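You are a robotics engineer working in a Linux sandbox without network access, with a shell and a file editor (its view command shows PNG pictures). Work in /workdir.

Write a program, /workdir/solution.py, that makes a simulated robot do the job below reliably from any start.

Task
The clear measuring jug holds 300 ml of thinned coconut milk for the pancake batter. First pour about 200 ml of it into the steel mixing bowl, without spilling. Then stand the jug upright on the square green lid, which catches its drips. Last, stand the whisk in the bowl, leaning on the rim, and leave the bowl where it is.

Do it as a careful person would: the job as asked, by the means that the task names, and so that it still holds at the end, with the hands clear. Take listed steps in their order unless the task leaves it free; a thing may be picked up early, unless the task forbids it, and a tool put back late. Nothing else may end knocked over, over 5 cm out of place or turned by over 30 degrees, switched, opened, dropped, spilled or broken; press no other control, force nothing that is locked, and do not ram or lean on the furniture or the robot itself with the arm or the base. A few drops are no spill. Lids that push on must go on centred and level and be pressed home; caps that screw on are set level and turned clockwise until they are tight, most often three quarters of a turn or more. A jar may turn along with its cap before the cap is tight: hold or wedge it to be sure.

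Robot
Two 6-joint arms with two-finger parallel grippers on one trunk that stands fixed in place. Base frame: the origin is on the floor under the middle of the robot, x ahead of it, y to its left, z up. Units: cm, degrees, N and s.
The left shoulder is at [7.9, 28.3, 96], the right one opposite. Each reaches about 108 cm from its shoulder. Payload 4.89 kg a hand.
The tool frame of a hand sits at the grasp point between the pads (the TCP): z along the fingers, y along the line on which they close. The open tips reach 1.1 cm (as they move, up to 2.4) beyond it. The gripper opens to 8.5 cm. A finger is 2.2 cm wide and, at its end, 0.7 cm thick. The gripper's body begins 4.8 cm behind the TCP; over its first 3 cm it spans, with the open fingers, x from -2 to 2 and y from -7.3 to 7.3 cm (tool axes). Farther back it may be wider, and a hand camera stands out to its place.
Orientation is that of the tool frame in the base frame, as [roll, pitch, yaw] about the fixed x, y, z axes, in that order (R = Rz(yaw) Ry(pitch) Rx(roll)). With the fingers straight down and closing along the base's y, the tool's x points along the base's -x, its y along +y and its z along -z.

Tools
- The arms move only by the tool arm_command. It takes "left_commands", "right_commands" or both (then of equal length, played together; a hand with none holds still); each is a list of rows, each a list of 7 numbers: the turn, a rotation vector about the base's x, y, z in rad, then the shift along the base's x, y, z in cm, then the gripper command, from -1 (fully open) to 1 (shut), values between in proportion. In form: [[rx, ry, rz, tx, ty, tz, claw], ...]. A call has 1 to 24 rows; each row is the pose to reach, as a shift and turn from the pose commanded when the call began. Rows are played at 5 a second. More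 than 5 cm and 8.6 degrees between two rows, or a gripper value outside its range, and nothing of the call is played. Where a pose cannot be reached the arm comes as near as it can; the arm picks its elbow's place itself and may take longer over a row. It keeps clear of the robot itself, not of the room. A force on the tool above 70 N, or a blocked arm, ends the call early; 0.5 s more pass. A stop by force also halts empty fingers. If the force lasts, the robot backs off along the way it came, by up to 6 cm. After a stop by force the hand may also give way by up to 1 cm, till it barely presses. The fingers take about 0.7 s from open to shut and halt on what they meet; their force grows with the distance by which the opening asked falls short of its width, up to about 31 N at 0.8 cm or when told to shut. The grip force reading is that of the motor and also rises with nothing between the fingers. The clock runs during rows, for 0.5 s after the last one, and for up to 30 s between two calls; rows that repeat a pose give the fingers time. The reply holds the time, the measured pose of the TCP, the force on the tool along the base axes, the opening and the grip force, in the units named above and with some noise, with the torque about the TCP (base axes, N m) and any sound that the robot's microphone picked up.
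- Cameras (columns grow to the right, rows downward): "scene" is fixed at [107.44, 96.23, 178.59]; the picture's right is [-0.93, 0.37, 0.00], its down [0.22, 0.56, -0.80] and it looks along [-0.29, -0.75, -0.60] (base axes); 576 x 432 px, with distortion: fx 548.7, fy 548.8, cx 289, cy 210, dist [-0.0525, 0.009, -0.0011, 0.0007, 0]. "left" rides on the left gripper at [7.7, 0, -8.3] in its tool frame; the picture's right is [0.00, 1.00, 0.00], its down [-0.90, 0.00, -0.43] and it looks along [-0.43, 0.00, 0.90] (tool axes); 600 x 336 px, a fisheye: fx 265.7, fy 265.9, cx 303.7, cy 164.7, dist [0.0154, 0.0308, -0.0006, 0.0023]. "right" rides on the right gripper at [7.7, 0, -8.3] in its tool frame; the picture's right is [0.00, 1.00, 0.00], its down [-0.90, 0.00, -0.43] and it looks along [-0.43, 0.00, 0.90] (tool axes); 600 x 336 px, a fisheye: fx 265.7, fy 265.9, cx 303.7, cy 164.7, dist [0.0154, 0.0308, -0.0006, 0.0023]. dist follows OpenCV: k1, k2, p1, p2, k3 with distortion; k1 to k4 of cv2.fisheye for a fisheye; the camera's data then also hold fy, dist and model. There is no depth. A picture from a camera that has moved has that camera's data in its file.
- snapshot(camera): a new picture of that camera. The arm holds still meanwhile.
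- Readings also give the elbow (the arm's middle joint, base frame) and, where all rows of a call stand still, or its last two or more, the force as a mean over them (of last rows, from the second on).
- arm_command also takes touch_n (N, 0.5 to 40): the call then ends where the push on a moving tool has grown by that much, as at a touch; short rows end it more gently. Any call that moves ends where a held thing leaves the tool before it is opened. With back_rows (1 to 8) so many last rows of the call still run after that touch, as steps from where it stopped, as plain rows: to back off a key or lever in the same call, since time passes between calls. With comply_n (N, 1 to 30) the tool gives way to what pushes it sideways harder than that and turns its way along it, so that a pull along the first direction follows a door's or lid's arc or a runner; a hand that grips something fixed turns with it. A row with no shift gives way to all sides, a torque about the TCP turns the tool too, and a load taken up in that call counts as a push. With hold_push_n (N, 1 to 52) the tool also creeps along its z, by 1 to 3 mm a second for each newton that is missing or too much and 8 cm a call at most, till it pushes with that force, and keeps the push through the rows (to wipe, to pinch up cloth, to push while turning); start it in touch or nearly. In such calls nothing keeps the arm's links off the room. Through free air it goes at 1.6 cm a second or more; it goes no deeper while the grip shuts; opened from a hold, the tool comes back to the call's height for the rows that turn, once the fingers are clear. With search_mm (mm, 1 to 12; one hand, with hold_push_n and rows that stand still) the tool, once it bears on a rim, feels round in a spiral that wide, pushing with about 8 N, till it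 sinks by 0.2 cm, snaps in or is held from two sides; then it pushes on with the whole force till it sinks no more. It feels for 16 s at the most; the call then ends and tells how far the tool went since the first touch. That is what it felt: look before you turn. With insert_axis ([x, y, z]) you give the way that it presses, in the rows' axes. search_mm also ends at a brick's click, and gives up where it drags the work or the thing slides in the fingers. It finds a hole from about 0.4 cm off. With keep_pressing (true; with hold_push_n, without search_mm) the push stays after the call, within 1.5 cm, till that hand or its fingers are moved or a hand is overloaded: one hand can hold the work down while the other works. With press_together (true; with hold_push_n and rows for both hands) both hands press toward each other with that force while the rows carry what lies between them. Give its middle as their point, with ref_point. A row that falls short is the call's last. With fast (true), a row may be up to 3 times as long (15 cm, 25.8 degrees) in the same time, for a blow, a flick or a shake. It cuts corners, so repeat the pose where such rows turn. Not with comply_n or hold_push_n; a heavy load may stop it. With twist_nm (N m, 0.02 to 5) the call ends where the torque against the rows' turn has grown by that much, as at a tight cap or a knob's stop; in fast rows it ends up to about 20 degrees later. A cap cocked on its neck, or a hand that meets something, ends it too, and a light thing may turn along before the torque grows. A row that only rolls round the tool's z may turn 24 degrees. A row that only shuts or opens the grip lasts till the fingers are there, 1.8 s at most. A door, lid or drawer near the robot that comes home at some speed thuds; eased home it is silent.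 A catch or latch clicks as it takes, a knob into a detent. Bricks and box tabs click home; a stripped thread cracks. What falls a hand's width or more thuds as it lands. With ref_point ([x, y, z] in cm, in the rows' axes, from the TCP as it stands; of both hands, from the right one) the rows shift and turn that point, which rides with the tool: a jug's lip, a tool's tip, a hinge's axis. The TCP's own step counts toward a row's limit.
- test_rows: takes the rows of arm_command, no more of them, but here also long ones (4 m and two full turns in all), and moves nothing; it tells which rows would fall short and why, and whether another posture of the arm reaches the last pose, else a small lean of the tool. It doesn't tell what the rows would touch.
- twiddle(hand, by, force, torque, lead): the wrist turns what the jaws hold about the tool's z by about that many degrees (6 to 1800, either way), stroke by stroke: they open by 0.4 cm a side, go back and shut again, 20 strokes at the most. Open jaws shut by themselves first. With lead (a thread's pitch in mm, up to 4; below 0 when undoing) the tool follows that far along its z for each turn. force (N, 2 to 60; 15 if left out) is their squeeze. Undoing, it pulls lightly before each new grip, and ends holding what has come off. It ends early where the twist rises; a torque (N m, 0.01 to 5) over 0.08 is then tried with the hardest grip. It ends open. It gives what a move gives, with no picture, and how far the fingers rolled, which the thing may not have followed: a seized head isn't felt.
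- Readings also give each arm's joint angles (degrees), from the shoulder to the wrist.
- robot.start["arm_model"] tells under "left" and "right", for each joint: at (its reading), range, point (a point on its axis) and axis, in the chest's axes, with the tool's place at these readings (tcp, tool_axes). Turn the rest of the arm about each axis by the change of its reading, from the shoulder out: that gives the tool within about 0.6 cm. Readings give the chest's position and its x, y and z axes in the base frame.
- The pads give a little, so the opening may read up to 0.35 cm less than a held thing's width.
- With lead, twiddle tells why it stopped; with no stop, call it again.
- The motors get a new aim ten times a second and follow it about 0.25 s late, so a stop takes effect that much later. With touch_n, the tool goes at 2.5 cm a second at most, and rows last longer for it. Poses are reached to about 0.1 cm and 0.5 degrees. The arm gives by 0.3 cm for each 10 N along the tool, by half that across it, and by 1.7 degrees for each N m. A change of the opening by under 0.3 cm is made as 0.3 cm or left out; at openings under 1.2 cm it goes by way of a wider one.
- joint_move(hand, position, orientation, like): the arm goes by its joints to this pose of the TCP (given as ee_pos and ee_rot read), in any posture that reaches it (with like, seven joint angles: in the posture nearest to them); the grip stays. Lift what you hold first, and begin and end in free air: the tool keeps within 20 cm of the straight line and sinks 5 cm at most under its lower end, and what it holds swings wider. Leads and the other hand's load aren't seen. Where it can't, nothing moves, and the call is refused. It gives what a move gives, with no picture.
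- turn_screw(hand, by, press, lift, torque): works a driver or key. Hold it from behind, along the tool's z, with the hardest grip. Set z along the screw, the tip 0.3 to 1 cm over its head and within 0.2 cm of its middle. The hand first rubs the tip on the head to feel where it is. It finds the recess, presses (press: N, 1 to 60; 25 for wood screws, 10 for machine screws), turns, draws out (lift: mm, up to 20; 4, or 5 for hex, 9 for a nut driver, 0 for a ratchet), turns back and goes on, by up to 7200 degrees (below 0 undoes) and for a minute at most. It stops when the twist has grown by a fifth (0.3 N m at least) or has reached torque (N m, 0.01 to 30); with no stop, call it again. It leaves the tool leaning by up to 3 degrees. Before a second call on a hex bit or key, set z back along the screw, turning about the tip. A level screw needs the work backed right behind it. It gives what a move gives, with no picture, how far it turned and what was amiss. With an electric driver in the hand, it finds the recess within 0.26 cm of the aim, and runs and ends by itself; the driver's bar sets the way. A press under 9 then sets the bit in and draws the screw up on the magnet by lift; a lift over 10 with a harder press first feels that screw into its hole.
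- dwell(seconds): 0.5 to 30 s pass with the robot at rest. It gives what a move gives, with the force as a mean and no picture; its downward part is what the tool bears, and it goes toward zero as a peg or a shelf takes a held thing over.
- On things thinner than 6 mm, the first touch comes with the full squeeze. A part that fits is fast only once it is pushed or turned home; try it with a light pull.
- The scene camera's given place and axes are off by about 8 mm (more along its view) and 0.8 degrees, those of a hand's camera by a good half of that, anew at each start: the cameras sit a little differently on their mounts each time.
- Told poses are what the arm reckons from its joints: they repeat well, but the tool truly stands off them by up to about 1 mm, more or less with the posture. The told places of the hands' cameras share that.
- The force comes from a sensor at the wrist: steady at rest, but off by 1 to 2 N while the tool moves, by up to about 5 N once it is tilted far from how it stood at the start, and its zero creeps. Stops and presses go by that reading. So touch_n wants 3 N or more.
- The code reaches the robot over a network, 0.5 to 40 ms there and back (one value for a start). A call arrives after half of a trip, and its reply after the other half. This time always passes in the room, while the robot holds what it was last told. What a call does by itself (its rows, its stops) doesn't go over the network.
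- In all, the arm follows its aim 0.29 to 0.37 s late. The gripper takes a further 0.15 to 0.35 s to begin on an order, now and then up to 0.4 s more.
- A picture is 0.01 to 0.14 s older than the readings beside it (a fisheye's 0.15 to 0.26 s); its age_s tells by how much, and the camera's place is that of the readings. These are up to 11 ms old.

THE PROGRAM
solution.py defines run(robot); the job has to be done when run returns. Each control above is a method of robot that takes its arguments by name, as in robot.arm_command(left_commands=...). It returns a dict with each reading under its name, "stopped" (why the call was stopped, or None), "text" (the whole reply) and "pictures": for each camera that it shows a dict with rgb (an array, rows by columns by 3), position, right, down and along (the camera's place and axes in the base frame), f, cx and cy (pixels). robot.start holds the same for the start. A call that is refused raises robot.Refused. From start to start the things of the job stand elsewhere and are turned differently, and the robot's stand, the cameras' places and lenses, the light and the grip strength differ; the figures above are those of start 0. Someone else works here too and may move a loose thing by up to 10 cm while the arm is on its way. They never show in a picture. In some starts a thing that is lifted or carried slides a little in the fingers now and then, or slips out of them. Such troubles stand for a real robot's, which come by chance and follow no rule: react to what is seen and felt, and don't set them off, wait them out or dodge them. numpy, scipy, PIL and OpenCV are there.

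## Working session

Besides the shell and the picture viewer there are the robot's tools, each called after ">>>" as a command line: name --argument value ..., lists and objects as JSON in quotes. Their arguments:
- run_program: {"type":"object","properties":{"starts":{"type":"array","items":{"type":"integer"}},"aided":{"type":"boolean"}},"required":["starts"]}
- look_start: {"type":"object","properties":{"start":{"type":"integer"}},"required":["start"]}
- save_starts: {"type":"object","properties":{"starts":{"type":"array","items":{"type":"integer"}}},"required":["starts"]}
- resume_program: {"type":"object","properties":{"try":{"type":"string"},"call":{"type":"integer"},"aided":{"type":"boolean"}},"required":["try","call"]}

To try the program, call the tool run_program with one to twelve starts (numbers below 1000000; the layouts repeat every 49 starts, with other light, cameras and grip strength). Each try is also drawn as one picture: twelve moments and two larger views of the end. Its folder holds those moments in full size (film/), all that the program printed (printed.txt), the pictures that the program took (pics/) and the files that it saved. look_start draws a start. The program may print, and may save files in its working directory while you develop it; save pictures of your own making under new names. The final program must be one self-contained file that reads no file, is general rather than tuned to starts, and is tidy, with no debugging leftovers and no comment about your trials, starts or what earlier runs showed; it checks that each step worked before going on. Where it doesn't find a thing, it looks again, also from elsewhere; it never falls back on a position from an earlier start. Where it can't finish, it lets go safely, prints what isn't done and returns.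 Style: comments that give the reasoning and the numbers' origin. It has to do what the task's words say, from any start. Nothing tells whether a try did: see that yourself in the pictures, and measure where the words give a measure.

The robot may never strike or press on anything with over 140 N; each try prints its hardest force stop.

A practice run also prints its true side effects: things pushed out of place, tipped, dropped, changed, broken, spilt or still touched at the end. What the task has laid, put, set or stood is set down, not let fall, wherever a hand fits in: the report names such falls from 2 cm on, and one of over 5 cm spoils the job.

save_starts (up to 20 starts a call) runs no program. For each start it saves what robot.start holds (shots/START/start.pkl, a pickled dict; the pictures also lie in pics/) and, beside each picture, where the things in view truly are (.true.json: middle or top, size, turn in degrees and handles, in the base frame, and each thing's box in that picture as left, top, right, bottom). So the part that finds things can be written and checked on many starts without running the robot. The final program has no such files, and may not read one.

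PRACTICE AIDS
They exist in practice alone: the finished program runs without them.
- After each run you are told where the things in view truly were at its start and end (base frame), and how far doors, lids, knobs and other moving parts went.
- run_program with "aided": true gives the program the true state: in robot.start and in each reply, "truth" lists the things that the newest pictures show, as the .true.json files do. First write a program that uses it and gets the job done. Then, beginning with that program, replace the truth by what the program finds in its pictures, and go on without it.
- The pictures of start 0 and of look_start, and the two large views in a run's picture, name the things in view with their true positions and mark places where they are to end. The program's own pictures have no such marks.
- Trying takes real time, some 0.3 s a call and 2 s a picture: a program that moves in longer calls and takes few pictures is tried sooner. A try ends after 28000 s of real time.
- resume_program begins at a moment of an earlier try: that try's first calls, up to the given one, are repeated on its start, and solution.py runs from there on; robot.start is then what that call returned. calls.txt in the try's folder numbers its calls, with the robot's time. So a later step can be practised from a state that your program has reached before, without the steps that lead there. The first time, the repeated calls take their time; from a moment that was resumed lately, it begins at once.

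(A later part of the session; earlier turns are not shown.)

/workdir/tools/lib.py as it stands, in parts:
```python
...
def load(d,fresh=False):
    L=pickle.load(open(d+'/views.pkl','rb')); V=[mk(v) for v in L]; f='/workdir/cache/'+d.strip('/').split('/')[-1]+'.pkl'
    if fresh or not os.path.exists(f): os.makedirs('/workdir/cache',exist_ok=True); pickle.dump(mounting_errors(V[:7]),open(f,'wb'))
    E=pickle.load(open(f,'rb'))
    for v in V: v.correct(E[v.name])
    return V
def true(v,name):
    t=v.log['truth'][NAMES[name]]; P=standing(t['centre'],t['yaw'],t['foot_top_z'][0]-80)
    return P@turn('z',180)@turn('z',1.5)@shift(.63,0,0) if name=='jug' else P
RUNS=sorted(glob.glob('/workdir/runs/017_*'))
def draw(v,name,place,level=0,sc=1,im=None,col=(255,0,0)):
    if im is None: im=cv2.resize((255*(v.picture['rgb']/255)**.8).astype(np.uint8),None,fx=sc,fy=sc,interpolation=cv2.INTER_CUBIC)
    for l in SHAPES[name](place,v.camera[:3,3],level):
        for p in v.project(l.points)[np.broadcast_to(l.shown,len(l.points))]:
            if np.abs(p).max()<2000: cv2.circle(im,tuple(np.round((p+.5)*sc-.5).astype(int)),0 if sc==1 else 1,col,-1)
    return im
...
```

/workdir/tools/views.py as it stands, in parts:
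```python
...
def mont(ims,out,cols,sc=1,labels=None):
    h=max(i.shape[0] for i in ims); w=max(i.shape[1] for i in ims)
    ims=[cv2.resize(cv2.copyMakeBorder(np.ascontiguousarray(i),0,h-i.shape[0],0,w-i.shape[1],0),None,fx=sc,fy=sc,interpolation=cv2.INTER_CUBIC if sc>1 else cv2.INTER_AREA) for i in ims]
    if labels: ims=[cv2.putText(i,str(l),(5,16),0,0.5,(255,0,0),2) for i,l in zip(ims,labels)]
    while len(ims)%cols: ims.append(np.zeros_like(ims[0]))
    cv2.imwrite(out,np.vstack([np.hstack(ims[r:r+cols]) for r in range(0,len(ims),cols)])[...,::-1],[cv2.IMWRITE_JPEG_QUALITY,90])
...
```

```bash
cd /workdir && cat src/40_plan.py src/50_job.py
```

```text
# ---------------------------------------------------------------- planning

HEADINGS = np.arange(-180, 180, 15)
CARRY = 13.5  # things travel this high, over the bowl, the jug and the small things on the counter
BACK = 8.0  # a grasp begins this far back, where the camera has the whole jug in view
LEAST, ENOUGH, EASY = -0.3, 1.2, 4.0  # room: what will just do, what a plan should leave, and plenty


def rim_grip(angle, side, lean):
    """The pads on the jug's wall, so many degrees round from the spout, and following its flare.

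    The hand leans along the wall, camera up, toward either side. It goes as deep as keeps its
    knuckles over the rim, so that the jug may slide a good way before it is lost.
    """
    depth = min(2.0, 3.4 - lean / 20)
    return (turn("z", angle) @ shift(6.3, 0, JUG_HEIGHT) @ turn("y", 6) @ shift(0, 0, -depth)
            @ turn("z", 90 * side) @ turn("y", 180 + lean))


def whisk_grip(side, lean):
    """The pads on the outer half of the handle, which ends up outside the bowl.

    The shut tips reach 2.3 cm past the TCP, so it stays high enough for them to miss the counter.
    """
    back = 1.3 + abs(lean) / 50
    return shift(-9.0, 0, 1.3) @ turn("y", -lean) @ turn("z", 90 + 90 * side) @ turn("y", 180) @ shift(0, 0, -back)


# The jug's slim handle pivots between the pads, and so does the wall at its sides once the jug is
# tipped. Right beside the handle the tipping load presses across the pads, which they bear well.
# Each grip comes with a cost, in cm of room: a moderate lean holds best and gives the camera the best view.
POURING_GRIPS = [(rim_grip(angle, side, lean), abs(lean - 24) / 20)
                 for angle, side, lean in itertools.product((153, -153), (1, -1), (12, 24, 36))]
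CARRYING_GRIPS = [(rim_grip(sign * angle, side, lean), (lean - 20) / 14) for sign, angle, side, lean
                  in itertools.product((1, -1), range(50, 151, 10), (1, -1), (20, 34, 48))]
WHISK_GRIPS = [(whisk_grip(side, lean), abs(lean - 10) / 20 + (side < 0))
               for side, lean in itertools.product((1, -1), (-10, 10, 25, 40, 52))]


def tipped(tilt):
    """The jug tipped about its lip, which stays 4 cm short of the spot that is poured at.

    The lip comes down as far as leaves 2 cm between the jug's belly and the bowl's rim.
    """
    height = np.interp(tilt, [30, 48, 56, 68], [20.8, 16.6, 15.5, 14.6])
    return shift(-4, 0, height) @ turn("y", tilt) @ shift(-JUG_LIP, 0, -JUG_HEIGHT)


def leaning(bowl, heading):
    """The whisk as it comes to rest in the bowl: raised by 40 degrees, its balloon just past the middle."""
    return standing(bowl[:2, 3], heading) @ shift(-5.85, 0, 10.0) @ turn("y", 40) @ shift(0, 0, -WHISK_RADIUS)


def all_round(place, height=0.0):
    return np.array([standing(place[:2, 3], heading, height) for heading in HEADINGS])


class Options:
    """The ways of doing one step with one hold: goals for the thing, and its paths there.

    Each has the room that it leaves the arm, and a score in which room counts the more the less there is.
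    """

    def __init__(self, hold, goals, paths, obstacles, cost):
        tools = paths @ hold.grip
        self.hold, self.goals, self.paths = hold, goals, paths
        self.room = hold.arm.model.room_along(tools, obstacles)
        self.roll = hold.arm.model.inverse(tools[:, 0])[0][:, 5]
        self.score = np.interp(self.room, [LEAST - 0.01, LEAST, ENOUGH, EASY], [-999, -12, -2, 0]) - hold.cost - cost

    def merit(self, roll):
        """The score when coming from this angle of the last joint: a long swing of the wrist costs."""
        return self.score - np.interp(np.abs(self.roll - roll), [0, 150, 200, 350], [0, 1, 4, 5])

    def before(self, later):
        """Count in the best of the next step's options with the same hold."""
        self.score = self.score + later.merit(self.roll[:, None]).max(-1)
        self.room = np.minimum(self.room, later.room.max())
        return self

    def best(self):
        """The best option from where the arm is now: the pose overhead, and the goal."""
        if self.room.max() < LEAST:
            raise Trouble(f"the {self.hold.arm.side} arm cannot reach far enough")
        best = np.argmax(self.merit(self.hold.arm.joints[5]))
        return self.paths[best, 0], self.goals[best]


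class Hold:
    """A way to hold a thing: the arm, and the pose of its tool in the thing's frame."""

    def __init__(self, arm, grip, cost=0.0):
        self.arm, self.grip, self.cost = arm, grip, cost

    def visits(self, places, obstacles, cost=0.0):
        """Setting the thing down in these poses, or taking it from there.

        A path runs from overhead, a little nearer the shoulder to save reach, straight down the last
        4 cm to the place itself; then comes the empty hand's way back.
        """
        overhead = places.copy()
        overhead[:, :3, 3] += CARRY * UP + 4.0 * unit((self.arm.model.base - places[:, :3, 3]) * [1, 1, 0])
        drawn_back = places @ self.grip @ shift(0, 0, -BACK) @ np.linalg.inv(self.grip)
        paths = np.stack([overhead, shift(0, 0, 4) @ places, places, drawn_back], 1)
        return Options(self, places, paths, obstacles, cost)

    def pours(self, bowl, jug, obstacles):
        """Pouring, never from the back wall: best from where the jug stands and at the bowl's middle."""
        headings, nearer = (grid.ravel() for grid in np.meshgrid(np.arange(-125, 126, 5), (0, 3)))
        inward = unit(self.arm.model.base[:2] - bowl[:2, 3])
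        spots = np.array([standing(bowl[:2, 3] + inward * n, heading) for heading, n in zip(headings, nearer)])
        path = np.array([shift(0, 0, 4) @ tipped(30)] + [tipped(tilt) for tilt in (30, 48, 60, 74)])
        cost = np.abs(wrap(headings - bearing(bowl[:2, 3] - jug[:2, 3]))) / 60 + nearer
        return Options(self, spots, spots[:, None] @ path, obstacles, cost)

    def way(self, start, goal, rise, obstacles):
        """Tool poses that carry the thing from one pose to another, turning it about the vertical.

        The last joint can't cross from +175 to -175 degrees, so the turn may go the long way round.
        On that way the hand leans away from the robot, so the thing is drawn near the shoulder for it.
        """
        model, shares = self.arm.model, np.linspace(0, 1, 41)
        line = start[:3, 3] + np.outer(shares, goal[:3, 3] - start[:3, 3])
        outward = (line - model.base) * [1, 1, 0]
        azimuth = bearing(outward.T) - bearing(outward[0])
        short = wrap(heading_of(goal) - heading_of(start) - azimuth[-1])
        midway = np.sin(np.pi / 2 * np.clip(4 * np.minimum(shares, 1 - shares), 0, 1))[:, None]
        ends = model.room([start @ self.grip, goal @ self.grip], obstacles).min()
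        ways = []
        for radius, swing, tipping in itertools.product((200, 85, 76, 68, 60, 54), (short, short - np.copysign(360, short)),
                                                        (shares, 3 * shares, 3 * shares - 2)):
            excess = np.maximum(np.linalg.norm(outward, axis=1, keepdims=True) - radius, 0)
            headings = azimuth + swing * (np.clip(1.5 * shares - 0.25, 0, 1) if excess.any() else shares)
            tip = np.outer(np.clip(tipping, 0, 1), turn_between(start, turn("z", -headings[-1]) @ goal))
            turns = Rotation.from_rotvec(np.outer(headings, UP), degrees=True) * Rotation.from_rotvec(tip)
            things = np.tile(start, (len(shares), 1, 1))
            things[:, :3, :3] = turns.as_matrix() @ start[:3, :3]
            things[:, :3, 3] = line + midway * (rise * UP - excess * unit(outward))
            tools = things @ self.grip
            ways.append((min(model.room_along(tools, obstacles), ends - 0.4, ENOUGH), list(tools[1:])))
        room, tools = max(ways, key=lambda way: way[0])  # of those that leave enough room, the most direct
        if room < min(ends - 0.5, LEAST):
            raise Trouble(f"the {self.arm.side} arm has no free way with its load")
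        return tools


def best_taking(onward, place, obstacles):
    """Given each hold's options for the next step: the best hold's way of taking the thing, and those options."""
    pairs = [(later.hold.visits(place[None], obstacles).before(later), later) for later in onward]
    return max(pairs, key=lambda pair: pair[0].score[0])


def stopovers(jug, others, obstacles):
    """Poses to stand the jug in for a new grip: where it stood, or on the way to the job's other things.

    Between them the counter is free, as long as the handle keeps clear of the things themselves.
    """
    here = jug[:2, 3]
    ways = [unit(a[:2, 3] + b[:2, 3] - 2 * here) for a, b in itertools.combinations_with_replacement(others, 2)]
    places = [here] + [here + way * far for way in ways for far in (5, 10, 16, 22)]
    clear = [min(np.hypot(p[0] - x, p[1] - y) - radius for x, y, radius, _ in obstacles) for p in places]
    places = [p for p, gap in zip(places, clear) if gap > JUG_REACH + 1.5] or [here]
    return np.array([standing(p, heading) for p in places for heading in HEADINGS])


def relays(holds, stops, origin, onward, obstacles):
    """For each hold, the options of standing the jug at a stopover from which another hold can go on."""
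    onward = sorted(onward, key=lambda later: -later.score.max())[:60]
    further = np.max([later.hold.visits(stops, obstacles).before(later).score for later in onward], axis=0)
    cost = np.linalg.norm(stops[:, :2, 3] - origin[:2, 3], axis=1) / 15 - further
    promising = np.argsort(cost)[:150]
    return [hold.visits(stops[promising], obstacles, cost[promising]) for hold in holds]


def viewing(eye, target, down):
    """The tool pose whose camera looks from the eye at the target, with that heading down in its picture."""
    along = unit(np.subtract(target, eye))
    right = unit(np.cross(turn("z", down)[:3, 0], along))
    mount = shift(7.7, 0, -8.3) @ turn("y", -25.5) @ turn("z", 90)  # from the camera's data
    return pose(eye, np.column_stack([right, np.cross(along, right), along])) @ np.linalg.inv(mount)

# ---------------------------------------------------------------- the job

# Where the left camera stands, what it looks at, and which way is down in its picture; the right one
# mirrors this. The three survey views differ in slant and roll, which is what shows a camera's errors.
SURVEY = [((56, 22, 126), (74, 20), 0), ((72, 40, 120), (78, 20), -65), ((68, 2, 120), (78, 24), 60)]
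LOOKOUT = ((36, 60, 126), (74, 4), -55)


class Job:
    def __init__(self, robot):
        self.arms = [Arm(robot, side) for side in ("left", "right")]
        self.eyes = Eyes(robot)
        self.place = {}  # where each thing last stood or lay
        self.held, self.hold = None, None

    # ------------------------------------------------------------ looking

    def aim_camera(self, arm, eye, target, down):
        mirror = np.array([1, 1 if arm.side == "left" else -1, 1])
        tool = viewing(eye * mirror, np.r_[target, COUNTER] * mirror, down * mirror[1])
        if not np.allclose(tool, arm.aim, atol=1e-3):
            arm.travel(tool, self.obstacles())

    def park(self, arm):
        self.aim_camera(arm, *LOOKOUT)

    def use(self, arm):
        """Only one arm at a time is over the counter; the other watches from the side."""
        self.park(self.other(arm))

    def other(self, arm):
        return self.arms[arm is self.arms[0]]

    def look(self, arm):
        arm.rest()  # a picture is up to 0.26 s old, and the arm must have stood still by then
        return self.eyes.view(arm.side, arm.reading("gripper_width"))

    def look_from_all_sides(self, arm):
        other = self.other(arm)
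        return [self.look(arm), self.eyes.view(other.side, other.reading("gripper_width")), self.eyes.view("scene")]

    def survey(self):
        views = []
        for arm in self.arms[::-1]:
            self.use(arm)
            for station in SURVEY:
                self.aim_camera(arm, *station)
                views.append(self.look(arm))
        views.append(self.eyes.view("scene"))
        self.eyes.calibrate(views)
        for name in ("bowl", "lid", "jug", "whisk"):
            self.place[name] = self.eyes.find(name, views)

    def update(self, name, views):
        """Find a thing again, near where it was. Returns whether it has stayed there."""
        before = self.place[name]
        self.place[name] = now = self.eyes.find(name, views, before)
        turned = abs(wrap(heading_of(now) - heading_of(before))) if name in ("jug", "whisk") else 0
        return apart(now, before) < 1.5 and turned < 12

    def obstacles(self, *without):
        """The things on the counter as upright cylinders."""
        shapes = {"bowl": [(0, BOWL_RIM, BOWL_HEIGHT)], "lid": [(0, 7.0, 1.1)],
                  "jug": [(0, 6.7, 13.2), (-8, 1.5, 11.3), (7.5, 1.2, 13.2)],
                  "whisk": [(-12, 2, 2.5), (-7, 2, 2.5), (-2, 2, 3), (4, 2.5, 5), (11, 3.5, 5.4)]}
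        return [(*apply(place, [x, 0, 0])[:2], radius, height) for name, place in self.place.items()
                if name not in without and name != self.held for x, radius, height in shapes[name]]

    def holds(self, grips):
        return [Hold(arm, *grip) for arm in self.arms for grip in grips]

    # ------------------------------------------------------------ taking and setting down

    def take(self, name, taking):
        """Take a thing up. Returns False if a close look shows that it has been moved."""
        hold, arm = taking.hold, taking.hold.arm
        opening, least, most = GRASPS[name]
        self.use(arm)
        arm.open_to(opening)
        arm.travel(taking.paths[0, 3] @ hold.grip, self.obstacles())
        if not self.update(name, [self.look(arm)]):
            return False
        overhead, above, there, back = hold.visits(self.place[name][None], []).paths[0] @ hold.grip
        arm.move(back)
        if arm.move(there, cm=0.5, touch_n=8):
            arm.move(back, cm=2)
            raise Trouble(f"the fingers met something on the way to the {name}")
        arm.open_to(0)
        if not least < arm.reading("gripper_width") < most:
            arm.open_to(opening)
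            arm.move(back, cm=2)
            raise Trouble(f"the fingers missed the {name}")
        self.held, self.hold = name, Hold(arm, hold.grip)
        arm.move(above, cm=1.5)
        self.see_grip(self.look(arm))
        arm.move(overhead, cm=3)
        return True

    def see_grip(self, view):
        """Measure how the thing really sits in the fingers."""
        seen = self.eyes.find_held(self.held, view, self.carried)
        self.hold.grip = np.linalg.inv(seen) @ self.hold.arm.aim

    @property
    def carried(self):
        return self.hold.arm.aim @ np.linalg.inv(self.hold.grip)

    def carry(self, goal):
        rise = 4.0 if self.held == "whisk" else 0.0  # the whisk's ends may swing over the jug on its lid
        self.hold.arm.move(*self.hold.way(self.carried, goal, rise, self.obstacles()), cm=3.5, degrees=7)

    def lower(self, goal, past):
        """Bring the thing down on its place until it is felt there, let go and draw back."""
        arm, name = self.hold.arm, self.held
        arm.move(shift(0, 0, 4) @ goal @ self.hold.grip, cm=3)
        self.see_grip(self.look(arm))
        tool = goal @ self.hold.grip
        arm.move(shift(0, 0, 1.2) @ tool, cm=1.5)
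        arm.move(shift(0, 0, -past) @ tool, cm=0.25, touch_n=4)
        self.place[name] = goal
        self.held = self.hold = None
        arm.open_to(GRASPS[name][0])
        arm.move(arm.aim @ shift(0, 0, -BACK), cm=2)

    def set_down(self, options):
        overhead, goal = options.best()
        self.carry(overhead)
        self.lower(goal, 0.6)

    def stopover(self, holds, onward):
        stops = stopovers(self.place["jug"], [self.place[n] for n in ("bowl", "lid", "whisk")], self.obstacles("jug"))
        return relays(holds, stops, self.place["jug"], onward, self.obstacles("jug"))

    def fetch_jug(self, onward):
        """Take the jug in a hold with which it can go on; if it stands badly for that, first stand it better."""
        wanted = min(ENOUGH, max(later.room.max() for later in onward()))
        for _ in range(6):
            obstacles = self.obstacles("jug")
            taking, later = best_taking(onward(), self.place["jug"], obstacles)
            if taking.room[0] >= wanted:
                if self.take("jug", taking):
                    return
                continue
            holds = [hold for hold in self.holds(CARRYING_GRIPS)
                     if hold.visits(self.place["jug"][None], obstacles).room[0] > LEAST]
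            if not holds:
                raise Trouble("the jug is out of reach")
            taking, later = best_taking(self.stopover(holds, onward()), self.place["jug"], obstacles)
            if taking.score[0] < -900:
                raise Trouble("neither arm can reach far enough")
            if self.take("jug", taking):
                self.set_down(later)
                self.update("jug", [self.look(taking.hold.arm)])
                wanted = LEAST
        raise Trouble("the jug could not be taken")

    # ------------------------------------------------------------ the three steps

    def onto_lid(self, hold):
        return hold.visits(all_round(self.place["lid"], LID_SEAT), self.obstacles("jug", "lid"))

    def pouring(self, holds):
        """The options for pouring, if possible only those from which the lid can be reached as well."""
        def pours():
            return [hold.pours(self.place["bowl"], self.place["jug"], self.obstacles("jug")) for hold in holds]

        through = [option.before(self.onto_lid(option.hold)) for option in pours()]
        return through if max(option.room.max() for option in through) > (LEAST if self.held else 0.5) else pours()

    def pour(self):
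        self.fetch_jug(lambda: self.pouring(self.holds(POURING_GRIPS)))
        arm = self.hold.arm
        overhead, spot = self.pouring([self.hold])[0].best()
        self.carry(overhead)
        if not self.update("bowl", self.look_from_all_sides(arm)):
            overhead, spot = self.pouring([self.hold])[0].best()
            self.carry(overhead)
        def tip(*tilts, **kw):
            arm.move(*[spot @ tipped(t) @ self.hold.grip for t in tilts], **kw)
        tip(30, 42, cm=2, degrees=4)
        self.eyes.tag='v0'; self.see_grip(self.look(arm))
        for tilt in (61, 66):
            tip(48, 52, cm=2, degrees=4); tip(56, tilt, degrees=0.7); arm.rest(4)
            self.eyes.tag=f'at{tilt}'; self.look_from_all_sides(arm)
            tip(56, 48, 42, degrees=4); arm.rest(1)
            self.eyes.tag=f'v{tilt}'; self.see_grip(self.look(arm))
        self.eyes.tag=''
        tip(30, degrees=4); arm.move(overhead @ self.hold.grip)

    def stand_jug(self):
        def onward():
            return [self.onto_lid(hold) for hold in self.holds(CARRYING_GRIPS)]

        if self.held and self.onto_lid(self.hold).room.max() < LEAST:
            arm = self.hold.arm
            self.set_down(self.stopover([self.hold], onward())[0])
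            self.update("jug", [self.look(arm)])
        if not self.held:
            self.fetch_jug(onward)
        arm = self.hold.arm
        overhead, goal = self.onto_lid(self.hold).best()
        beside = shift(*(9 * unit((goal - goal @ self.hold.grip)[:3, 3] * [1, 1, 0]))) @ overhead
        self.carry(beside if arm.model.room(beside @ self.hold.grip, self.obstacles()) > ENOUGH else overhead)
        self.update("lid", self.look_from_all_sides(arm))
        self.set_down(self.onto_lid(self.hold))
        self.update("jug", [self.look(arm)])

    def into_bowl(self, hold):
        return hold.visits(np.array([leaning(self.place["bowl"], heading) for heading in HEADINGS]),
                           self.obstacles("bowl", "whisk"))

    def stand_whisk(self):
        for _ in range(3):
            taking, later = best_taking([self.into_bowl(hold) for hold in self.holds(WHISK_GRIPS)],
                                 self.place["whisk"], self.obstacles("whisk"))
            if taking.room[0] < LEAST:
                raise Trouble("the whisk is out of reach")
            self.use(taking.hold.arm)
            arm = taking.hold.arm
            B = self.place["bowl"][:3, 3]; eye = B + 30 * UP + unit((arm.model.base - B) * [1, 1, 0]) * 8
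            for dn in (0, 40, -40):
                T = viewing(eye, B, dn)
                if arm.model.room(T, self.obstacles()) > 0:
                    arm.travel(T, self.obstacles()); self.eyes.tag = 'bowltop'; self.look(arm); self.eyes.tag = ''; break
            if self.take("whisk", taking):
                break
        arm = self.hold.arm
        self.carry(self.into_bowl(self.hold).best()[0])
        self.update("bowl", self.look_from_all_sides(arm))
        overhead, goal = self.into_bowl(self.hold).best()
        self.carry(overhead)
        self.lower(goal, 0.0)
        self.eyes.tag = 'end'; self.look_from_all_sides(arm)


GRASPS = {"jug": (2.5, 0.2, 1.0), "whisk": (4.5, 1.5, 2.4)}


def run(robot):
    job = Job(robot)
    try:
        job.survey()
        job.pour()
        job.stand_jug()
        job.stand_whisk()
        for arm in job.arms:
            job.park(arm)
    except Trouble as trouble:
        print("TROUBLE", trouble)
    finally:
        job.eyes.save()
```

```bash
cd /workdir && cat tools/lib.py tools/views.py tools/fake.py dev/eyes_aided.py; ls runs cache dev tools
```

```text
import sys,pickle,glob,time,os; sys.path+=['/workdir/dev','/workdir/tools']
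from views import mont
DEBUG={}
for f in sorted(glob.glob('/workdir/src/[0-3]*.py')): exec(compile(open(f).read(),f,'exec'))
np.set_printoptions(precision=2,suppress=True,linewidth=200)
NAMES={'jug':'measuring jug','bowl':'steel mixing bowl','lid':'green tub lid','whisk':'whisk'}
def mk(v):
    w=View(v['camera'],v['pic'],v['opening']); w.log=v; return w
def load(d,fresh=False):
    L=pickle.load(open(d+'/views.pkl','rb')); V=[mk(v) for v in L]; f='/workdir/cache/'+d.strip('/').split('/')[-1]+'.pkl'
    if fresh or not os.path.exists(f): os.makedirs('/workdir/cache',exist_ok=True); pickle.dump(mounting_errors(V[:7]),open(f,'wb'))
    E=pickle.load(open(f,'rb'))
    for v in V: v.correct(E[v.name])
    return V
def true(v,name):
    t=v.log['truth'][NAMES[name]]; P=standing(t['centre'],t['yaw'],t['foot_top_z'][0]-80)
    return P@turn('z',180)@turn('z',1.5)@shift(.63,0,0) if name=='jug' else P
RUNS=sorted(glob.glob('/workdir/runs/017_*'))

def draw(v,name,place,level=0,sc=1,im=None,col=(255,0,0)):
    if im is None: im=cv2.resize((255*(v.picture['rgb']/255)**.8).astype(np.uint8),None,fx=sc,fy=sc,interpolation=cv2.INTER_CUBIC)
    for l in SHAPES[name](place,v.camera[:3,3],level):
        for p in v.project(l.points)[np.broadcast_to(l.shown,len(l.points))]:
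            if np.abs(p).max()<2000: cv2.circle(im,tuple(np.round((p+.5)*sc-.5).astype(int)),0 if sc==1 else 1,col,-1)
    return im
def err(P,T,name):
    d=np.linalg.inv(T)@P; a=heading_of(d); a=0 if name=='bowl' else (a+45)%90-45 if name=='lid' else a
    return np.r_[d[:3,3] if name in('jug','whisk') else (P-T)[:3,3],a]
def crop(v,name,P,level=4,sc=3,T=None,size=150):
    im=draw(v,name,P,level,sc)
    if T is not None: draw(v,name,T,level,sc,im,(0,255,0))
    c=np.clip(v.project(apply(P,[0,0,8 if name in('jug','bowl') else 0])),0,v.picture['rgb'].shape[1::-1])*sc
    return cv2.getRectSubPix(im,(size*sc,size*sc),tuple(c.astype(float)))
def held_views(V,name='jug'): return [(i,v) for i,v in enumerate(V) if 'held' in v.log and v.log['held'][0]==name]
def tool_of(v): return v.told@np.linalg.inv(MOUNT)
"""views.py run_dir out [cols scale] [filter expr]: montage of logged views"""
import sys,pickle,cv2,numpy as np
def mont(ims,out,cols,sc=1,labels=None):
    h=max(i.shape[0] for i in ims); w=max(i.shape[1] for i in ims)
    ims=[cv2.resize(cv2.copyMakeBorder(np.ascontiguousarray(i),0,h-i.shape[0],0,w-i.shape[1],0),None,fx=sc,fy=sc,interpolation=cv2.INTER_CUBIC if sc>1 else cv2.INTER_AREA) for i in ims]
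    if labels: ims=[cv2.putText(i,str(l),(5,16),0,0.5,(255,0,0),2) for i,l in zip(ims,labels)]
    while len(ims)%cols: ims.append(np.zeros_like(ims[0]))
    cv2.imwrite(out,np.vstack([np.hstack(ims[r:r+cols]) for r in range(0,len(ims),cols)])[...,::-1],[cv2.IMWRITE_JPEG_QUALITY,90])
if __name__=='__main__':
    L=pickle.load(open(sys.argv[1]+'/views.pkl','rb')); f=sys.argv[5] if len(sys.argv)>5 else 'True'
    S=[(i,v) for i,v in enumerate(L) if eval(f)]
    mont([v['pic']['rgb'] for i,v in S],sys.argv[2],int(sys.argv[3]),float(sys.argv[4]),[f"{i} {v['camera']} {v['tag']} {v['stack'][1:3]}" for i,v in S])
"""dry run of the job with a fake robot: kinematics and logic only"""
import sys,json,pickle,time,traceback
src=''.join(open(f'/workdir/src/{f}').read() for f in ('00_head.py','10_geom.py','20_arm.py','40_plan.py','50_job.py')); exec(src)
NAMES={'jug':'measuring jug','bowl':'steel mixing bowl','lid':'green tub lid','whisk':'whisk'}
class Robot:
    def __init__(s,st):
        s.start=pickle.load(open(f'/workdir/shots/{st}/start.pkl','rb')); s.r=dict(s.start); s.t=0; s.calls=0; s.minroom=99
    def arm_command(s,left_commands=None,right_commands=None,**kw):
        side='left' if left_commands else 'right'; rows=np.array(left_commands or right_commands); s.t+=len(rows)*.2+.5; s.calls+=1
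        d=np.diff(np.r_[np.zeros((1,7)),rows],axis=0); assert np.linalg.norm(d[:,3:6],axis=1).max()<=5 and np.linalg.norm(d[:,:3],axis=1).max()<=.15
        arm=[a for a in job.arms if a.side==side][0]
        T=[pose(arm.aim[:3,3]+r[3:6],Rotation.from_rotvec(r[:3]).as_matrix()@arm.aim[:3,:3]) for r in rows]
        s.minroom=min(s.minroom,float(arm.model.room_along([arm.aim]+T)))
        s.r=dict(s.r); s.r[side+'_gripper_width']=max((1-rows[-1][6])*4.25,2. if job.stage=='whisk' else .5); s.r['text']=''; s.r['stopped']=None; return s.r
    def dwell(s,seconds): s.t+=seconds; s.calls+=1; return s.r
class Eyes:
    def __init__(s,robot): pass
    def view(s,*a): return None
    def calibrate(s,v): pass
    def find(s,name,views,near=None): return TRUE[name] if near is None else near
    def find_held(s,n,v,g): return g
    def save(s): pass
rng=np.random.default_rng(int(sys.argv[1]) if len(sys.argv)>1 else 0); noise=float(sys.argv[2]) if len(sys.argv)>2 else 0
def jog(c):
    a=rng.uniform(0,6.28); return np.array(c[:2])+noise*np.array([np.cos(a),np.sin(a)])
_take=Job.take; _lower=Job.lower
def take(s,name,t):
    global o; s.stage=name; o+=f' | {name} {t.hold.arm.side[0].upper()} {t.room[0]:.1f} q6 {t.roll[0]:.0f}'; return _take(s,name,t)
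def lower(s,goal,*a):
    global o; o+=f' ->q6 {s.hold.arm.joints[5]:.0f} {apart(goal,s.place[s.held]):.0f}cm {wrap(heading_of(goal)-heading_of(s.place[s.held])):.0f}'; return _lower(s,goal,*a)
Job.take=take; Job.lower=lower
for st in ([int(x) for x in sys.argv[3:]] or range(49)):
    th={}
    for c in ('scene','left','right'):
        for t in json.load(open(f'/workdir/shots/{st}/pics/000_{c}.true.json'))['things']: th.setdefault(t['name'],t)
    TRUE={k:standing(jog(th[v]['centre']),th[v]['yaw']+rng.uniform(-3,3)*noise) for k,v in NAMES.items()}; TRUE['jug']=TRUE['jug']@turn('z',181.5)@shift(.63,0,0)
    if apart(TRUE['jug'],TRUE['bowl'])<21 or apart(TRUE['jug'],TRUE['lid'])<16 or min(np.linalg.norm(apply(TRUE['whisk'],[x,0,0])[:2]-TRUE[k][:2,3])-r for x in (-14,-7,0,7,14) for k,r in (('bowl',13),('lid',8),('jug',9)))<0: continue
    robot=Robot(st); job=Job(robot); job.stage=''; o=''; t0=time.time()
    try:
        job.survey(); job.pour(); job.stand_jug(); job.stand_whisk(); [job.park(a) for a in job.arms]
    except Trouble as e: o+=' !!! '+str(e)+' '+str([f.name for f in traceback.extract_tb(e.__traceback__)][1:])
    print(f'{st:2d} {robot.t:.0f}s {robot.calls} room {robot.minroom:.1f} cpu {time.time()-t0:.1f}'+o)
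import pickle, inspect
NAMES={'jug':'measuring jug','bowl':'steel mixing bowl','lid':'green tub lid','whisk':'whisk'}
class Eyes:
    def __init__(s,robot): s.robot=robot; s.log=[]; s.tag=''; s.known={}
    def view(s,camera,opening=None):
        r=s.robot.snapshot(camera=camera); t=r['truth']; t=t['things'] if isinstance(t,dict) else t
        t={x['name']:x for x in t}
        for k,v in t.items():
            if k in NAMES.values() and k in s.known and np.linalg.norm(np.subtract(v['centre'],s.known[k]['centre']))>.3 and k in('steel mixing bowl','green tub lid'): print('MOVED',k,s.known[k]['centre'],v['centre'],len(s.log))
        s.known.update(t)
        v=dict(camera=camera,pic=r['pictures'][camera],opening=opening,truth=dict(s.known),fresh=list(t),tag=s.tag,stack=[f.function for f in inspect.stack()[1:6]]); s.log.append(v); return v
    def calibrate(s,views): pass
    def find(s,name,views,near=None):
        views[0].setdefault('find',[]).append(name)
        t=s.known[NAMES[name]]; P=standing(t['centre'],t['yaw'],t['foot_top_z'][0]-80)
        if name=='jug': P=P@turn('z',181.5)@shift(.63,0,0)
        if near is not None and apart(P,near)>.6: print('ELSEWHERE',name,(P-near)[:2,3].round(1),round(wrap(heading_of(P)-heading_of(near))),len(s.log))
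        return P
    def find_held(s,name,view,guess):
        view['held']=(name,guess); t=s.known[NAMES[name]]
        c=apply(guess,[-.63,0,6.3] if name=='jug' else [0,0,2.7]); print('held',name,s.tag,(t['centre']-c).round(1),t['tilt'],round(tilt_of(guess)),round(wrap(t['yaw']+180*(name=='jug')-heading_of(guess))),view['opening'])
        return guess
    def save(s): pickle.dump(s.log,open('views.pkl','wb'))
cache:
017_start0.pkl
017_start1.pkl
017_start11.pkl
017_start12.pkl
017_start2.pkl
017_start21.pkl
017_start3.pkl
017_start43.pkl
017_start46.pkl
017_start5.pkl
017_start6.pkl
017_start8.pkl
018_start20.pkl
018_start34.pkl
018_start4.pkl
018_start44.pkl
018_start7.pkl

dev:
aid.py
cam.py
e1.py
e10.py
e11.py
e12.py
e2.py
e3.py
e4.py
e5.py
e6.py
e7.py
e8.py
e9.py
eyes_aided.py
lib.py

runs:
004_start34
005_start34
006_start34
007_start34
008_start34
009_start34
010_start34
011_start34
012_start34
013_start34
014_start34
015_start34
016_start34
017_start0
017_start1
017_start11
017_start12
017_start2
017_start21
017_start3
017_start43
017_start46
017_start5
017_start6
017_start8
018_start20
018_start25
018_start34
018_start4
018_start44
018_start7
019_start20
019_start25
019_start34
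019_start4
019_start44
019_start7

tools:
fake.py
lib.py
mont.py
plan.py
reach.py
tab.py
views.py
```

```bash
cd /workdir && cat > /tmp/a.py <<'E'
exec(open('/workdir/tools/lib.py').read())
ims=[];lab=[]
for d in RUNS[:12]:
    V=load(d)
    print(d,[(i,v.name[0],v.log['stack'][1:3],v.log['tag']) for i,v in enumerate(V) if 'stand_whisk' in v.log['stack'] or 'held' in v.log and v.log['held'][0]=='whisk'])
    for i,v in enumerate(V):
        if 'whisk' in v.log.get('find',[]) and i>0:
            ims.append(draw(v,'whisk',true(v,'whisk'))); lab.append(f'{d[-7:]} {i}')
mont(ims,'v/w1.jpg',3,1,lab)
E
python /tmp/a.py
```

```text
/workdir/runs/017_start0 [(30, 'l', ['take', 'stand_whisk'], ''), (31, 'l', ['take', 'stand_whisk'], ''), (32, 'l', ['look_from_all_sides', 'stand_whisk'], ''), (33, 'r', ['stand_whisk', 'run'], ''), (34, 's', ['stand_whisk', 'run'], ''), (35, 'l', ['lower', 'stand_whisk'], ''), (36, 'l', ['look_from_all_sides', 'stand_whisk'], 'end'), (37, 'r', ['stand_whisk', 'run'], 'end'), (38, 's', ['stand_whisk', 'run'], 'end')]
/workdir/runs/017_start1 [(26, 'l', ['take', 'stand_whisk'], ''), (27, 'l', ['take', 'stand_whisk'], ''), (28, 'l', ['look_from_all_sides', 'stand_whisk'], ''), (29, 'r', ['stand_whisk', 'run'], ''), (30, 's', ['stand_whisk', 'run'], ''), (31, 'l', ['lower', 'stand_whisk'], ''), (32, 'l', ['look_from_all_sides', 'stand_whisk'], 'end'), (33, 'r', ['stand_whisk', 'run'], 'end'), (34, 's', ['stand_whisk', 'run'], 'end')]
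/workdir/runs/017_start11 [(30, 'l', ['take', 'stand_whisk'], ''), (31, 'l', ['take', 'stand_whisk'], ''), (32, 'l', ['look_from_all_sides', 'stand_whisk'], ''), (33, 'r', ['stand_whisk', 'run'], ''), (34, 's', ['stand_whisk', 'run'], ''), (35, 'l', ['lower', 'stand_whisk'], ''), (36, 'l', ['look_from_all_sides', 'stand_whisk'], 'end'), (37, 'r', ['stand_whisk', 'run'], 'end'), (38, 's', ['stand_whisk', 'run'], 'end')]
/workdir/runs/017_start12 [(30, 'l', ['stand_whisk', 'run'], 'bowltop'), (31, 'l', ['take', 'stand_whisk'], ''), (32, 'l', ['take', 'stand_whisk'], '')]
/workdir/runs/017_start2 [(26, 'l', ['stand_whisk', 'run'], 'bowltop'), (27, 'l', ['take', 'stand_whisk'], ''), (28, 'l', ['take', 'stand_whisk'], ''), (29, 'l', ['look_from_all_sides', 'stand_whisk'], ''), (30, 'r', ['stand_whisk', 'run'], ''), (31, 's', ['stand_whisk', 'run'], ''), (32, 'l', ['lower', 'stand_whisk'], ''), (33, 'l', ['look_from_all_sides', 'stand_whisk'], 'end'), (34, 'r', ['stand_whisk', 'run'], 'end'), (35, 's', ['stand_whisk', 'run'], 'end')]
/workdir/runs/017_start21 [(26, 'l', ['take', 'stand_whisk'], ''), (27, 'l', ['take', 'stand_whisk'], '')]
/workdir/runs/017_start3 [(26, 'l', ['stand_whisk', 'run'], 'bowltop'), (27, 'l', ['take', 'stand_whisk'], ''), (28, 'l', ['take', 'stand_whisk'], ''), (29, 'l', ['look_from_all_sides', 'stand_whisk'], ''), (30, 'r', ['stand_whisk', 'run'], ''), (31, 's', ['stand_whisk', 'run'], ''), (32, 'l', ['lower', 'stand_whisk'], ''), (33, 'l', ['look_from_all_sides', 'stand_whisk'], 'end'), (34, 'r', ['stand_whisk', 'run'], 'end'), (35, 's', ['stand_whisk', 'run'], 'end')]
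/workdir/runs/017_start43 [(30, 'l', ['take', 'stand_whisk'], ''), (31, 'l', ['take', 'stand_whisk'], '')]
/workdir/runs/017_start46 [(30, 'l', ['stand_whisk', 'run'], 'bowltop'), (31, 'l', ['take', 'stand_whisk'], ''), (32, 'l', ['take', 'stand_whisk'], ''), (33, 'l', ['look_from_all_sides', 'stand_whisk'], ''), (34, 'r', ['stand_whisk', 'run'], ''), (35, 's', ['stand_whisk', 'run'], ''), (36, 'l', ['lower', 'stand_whisk'], ''), (37, 'l', ['look_from_all_sides', 'stand_whisk'], 'end'), (38, 'r', ['stand_whisk', 'run'], 'end'), (39, 's', ['stand_whisk', 'run'], 'end')]
/workdir/runs/017_start5 [(26, 'l', ['stand_whisk', 'run'], 'bowltop'), (27, 'l', ['take', 'stand_whisk'], ''), (28, 'l', ['take', 'stand_whisk'], ''), (29, 'l', ['look_from_all_sides', 'stand_whisk'], ''), (30, 'r', ['stand_whisk', 'run'], ''), (31, 's', ['stand_whisk', 'run'], ''), (32, 'l', ['lower', 'stand_whisk'], ''), (33, 'l', ['look_from_all_sides', 'stand_whisk'], 'end'), (34, 'r', ['stand_whisk', 'run'], 'end'), (35, 's', ['stand_whisk', 'run'], 'end')]
/workdir/runs/017_start6 [(30, 'l', ['stand_whisk', 'run'], 'bowltop'), (31, 'l', ['take', 'stand_whisk'], '')]
/workdir/runs/017_start8 [(26, 'l', ['take', 'stand_whisk'], ''), (27, 'l', ['take', 'stand_whisk'], ''), (28, 'l', ['look_from_all_sides', 'stand_whisk'], ''), (29, 'r', ['stand_whisk', 'run'], ''), (30, 's', ['stand_whisk', 'run'], ''), (31, 'l', ['lower', 'stand_whisk'], ''), (32, 'l', ['look_from_all_sides', 'stand_whisk'], 'end'), (33, 'r', ['stand_whisk', 'run'], 'end'), (34, 's', ['stand_whisk', 'run'], 'end')]
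```

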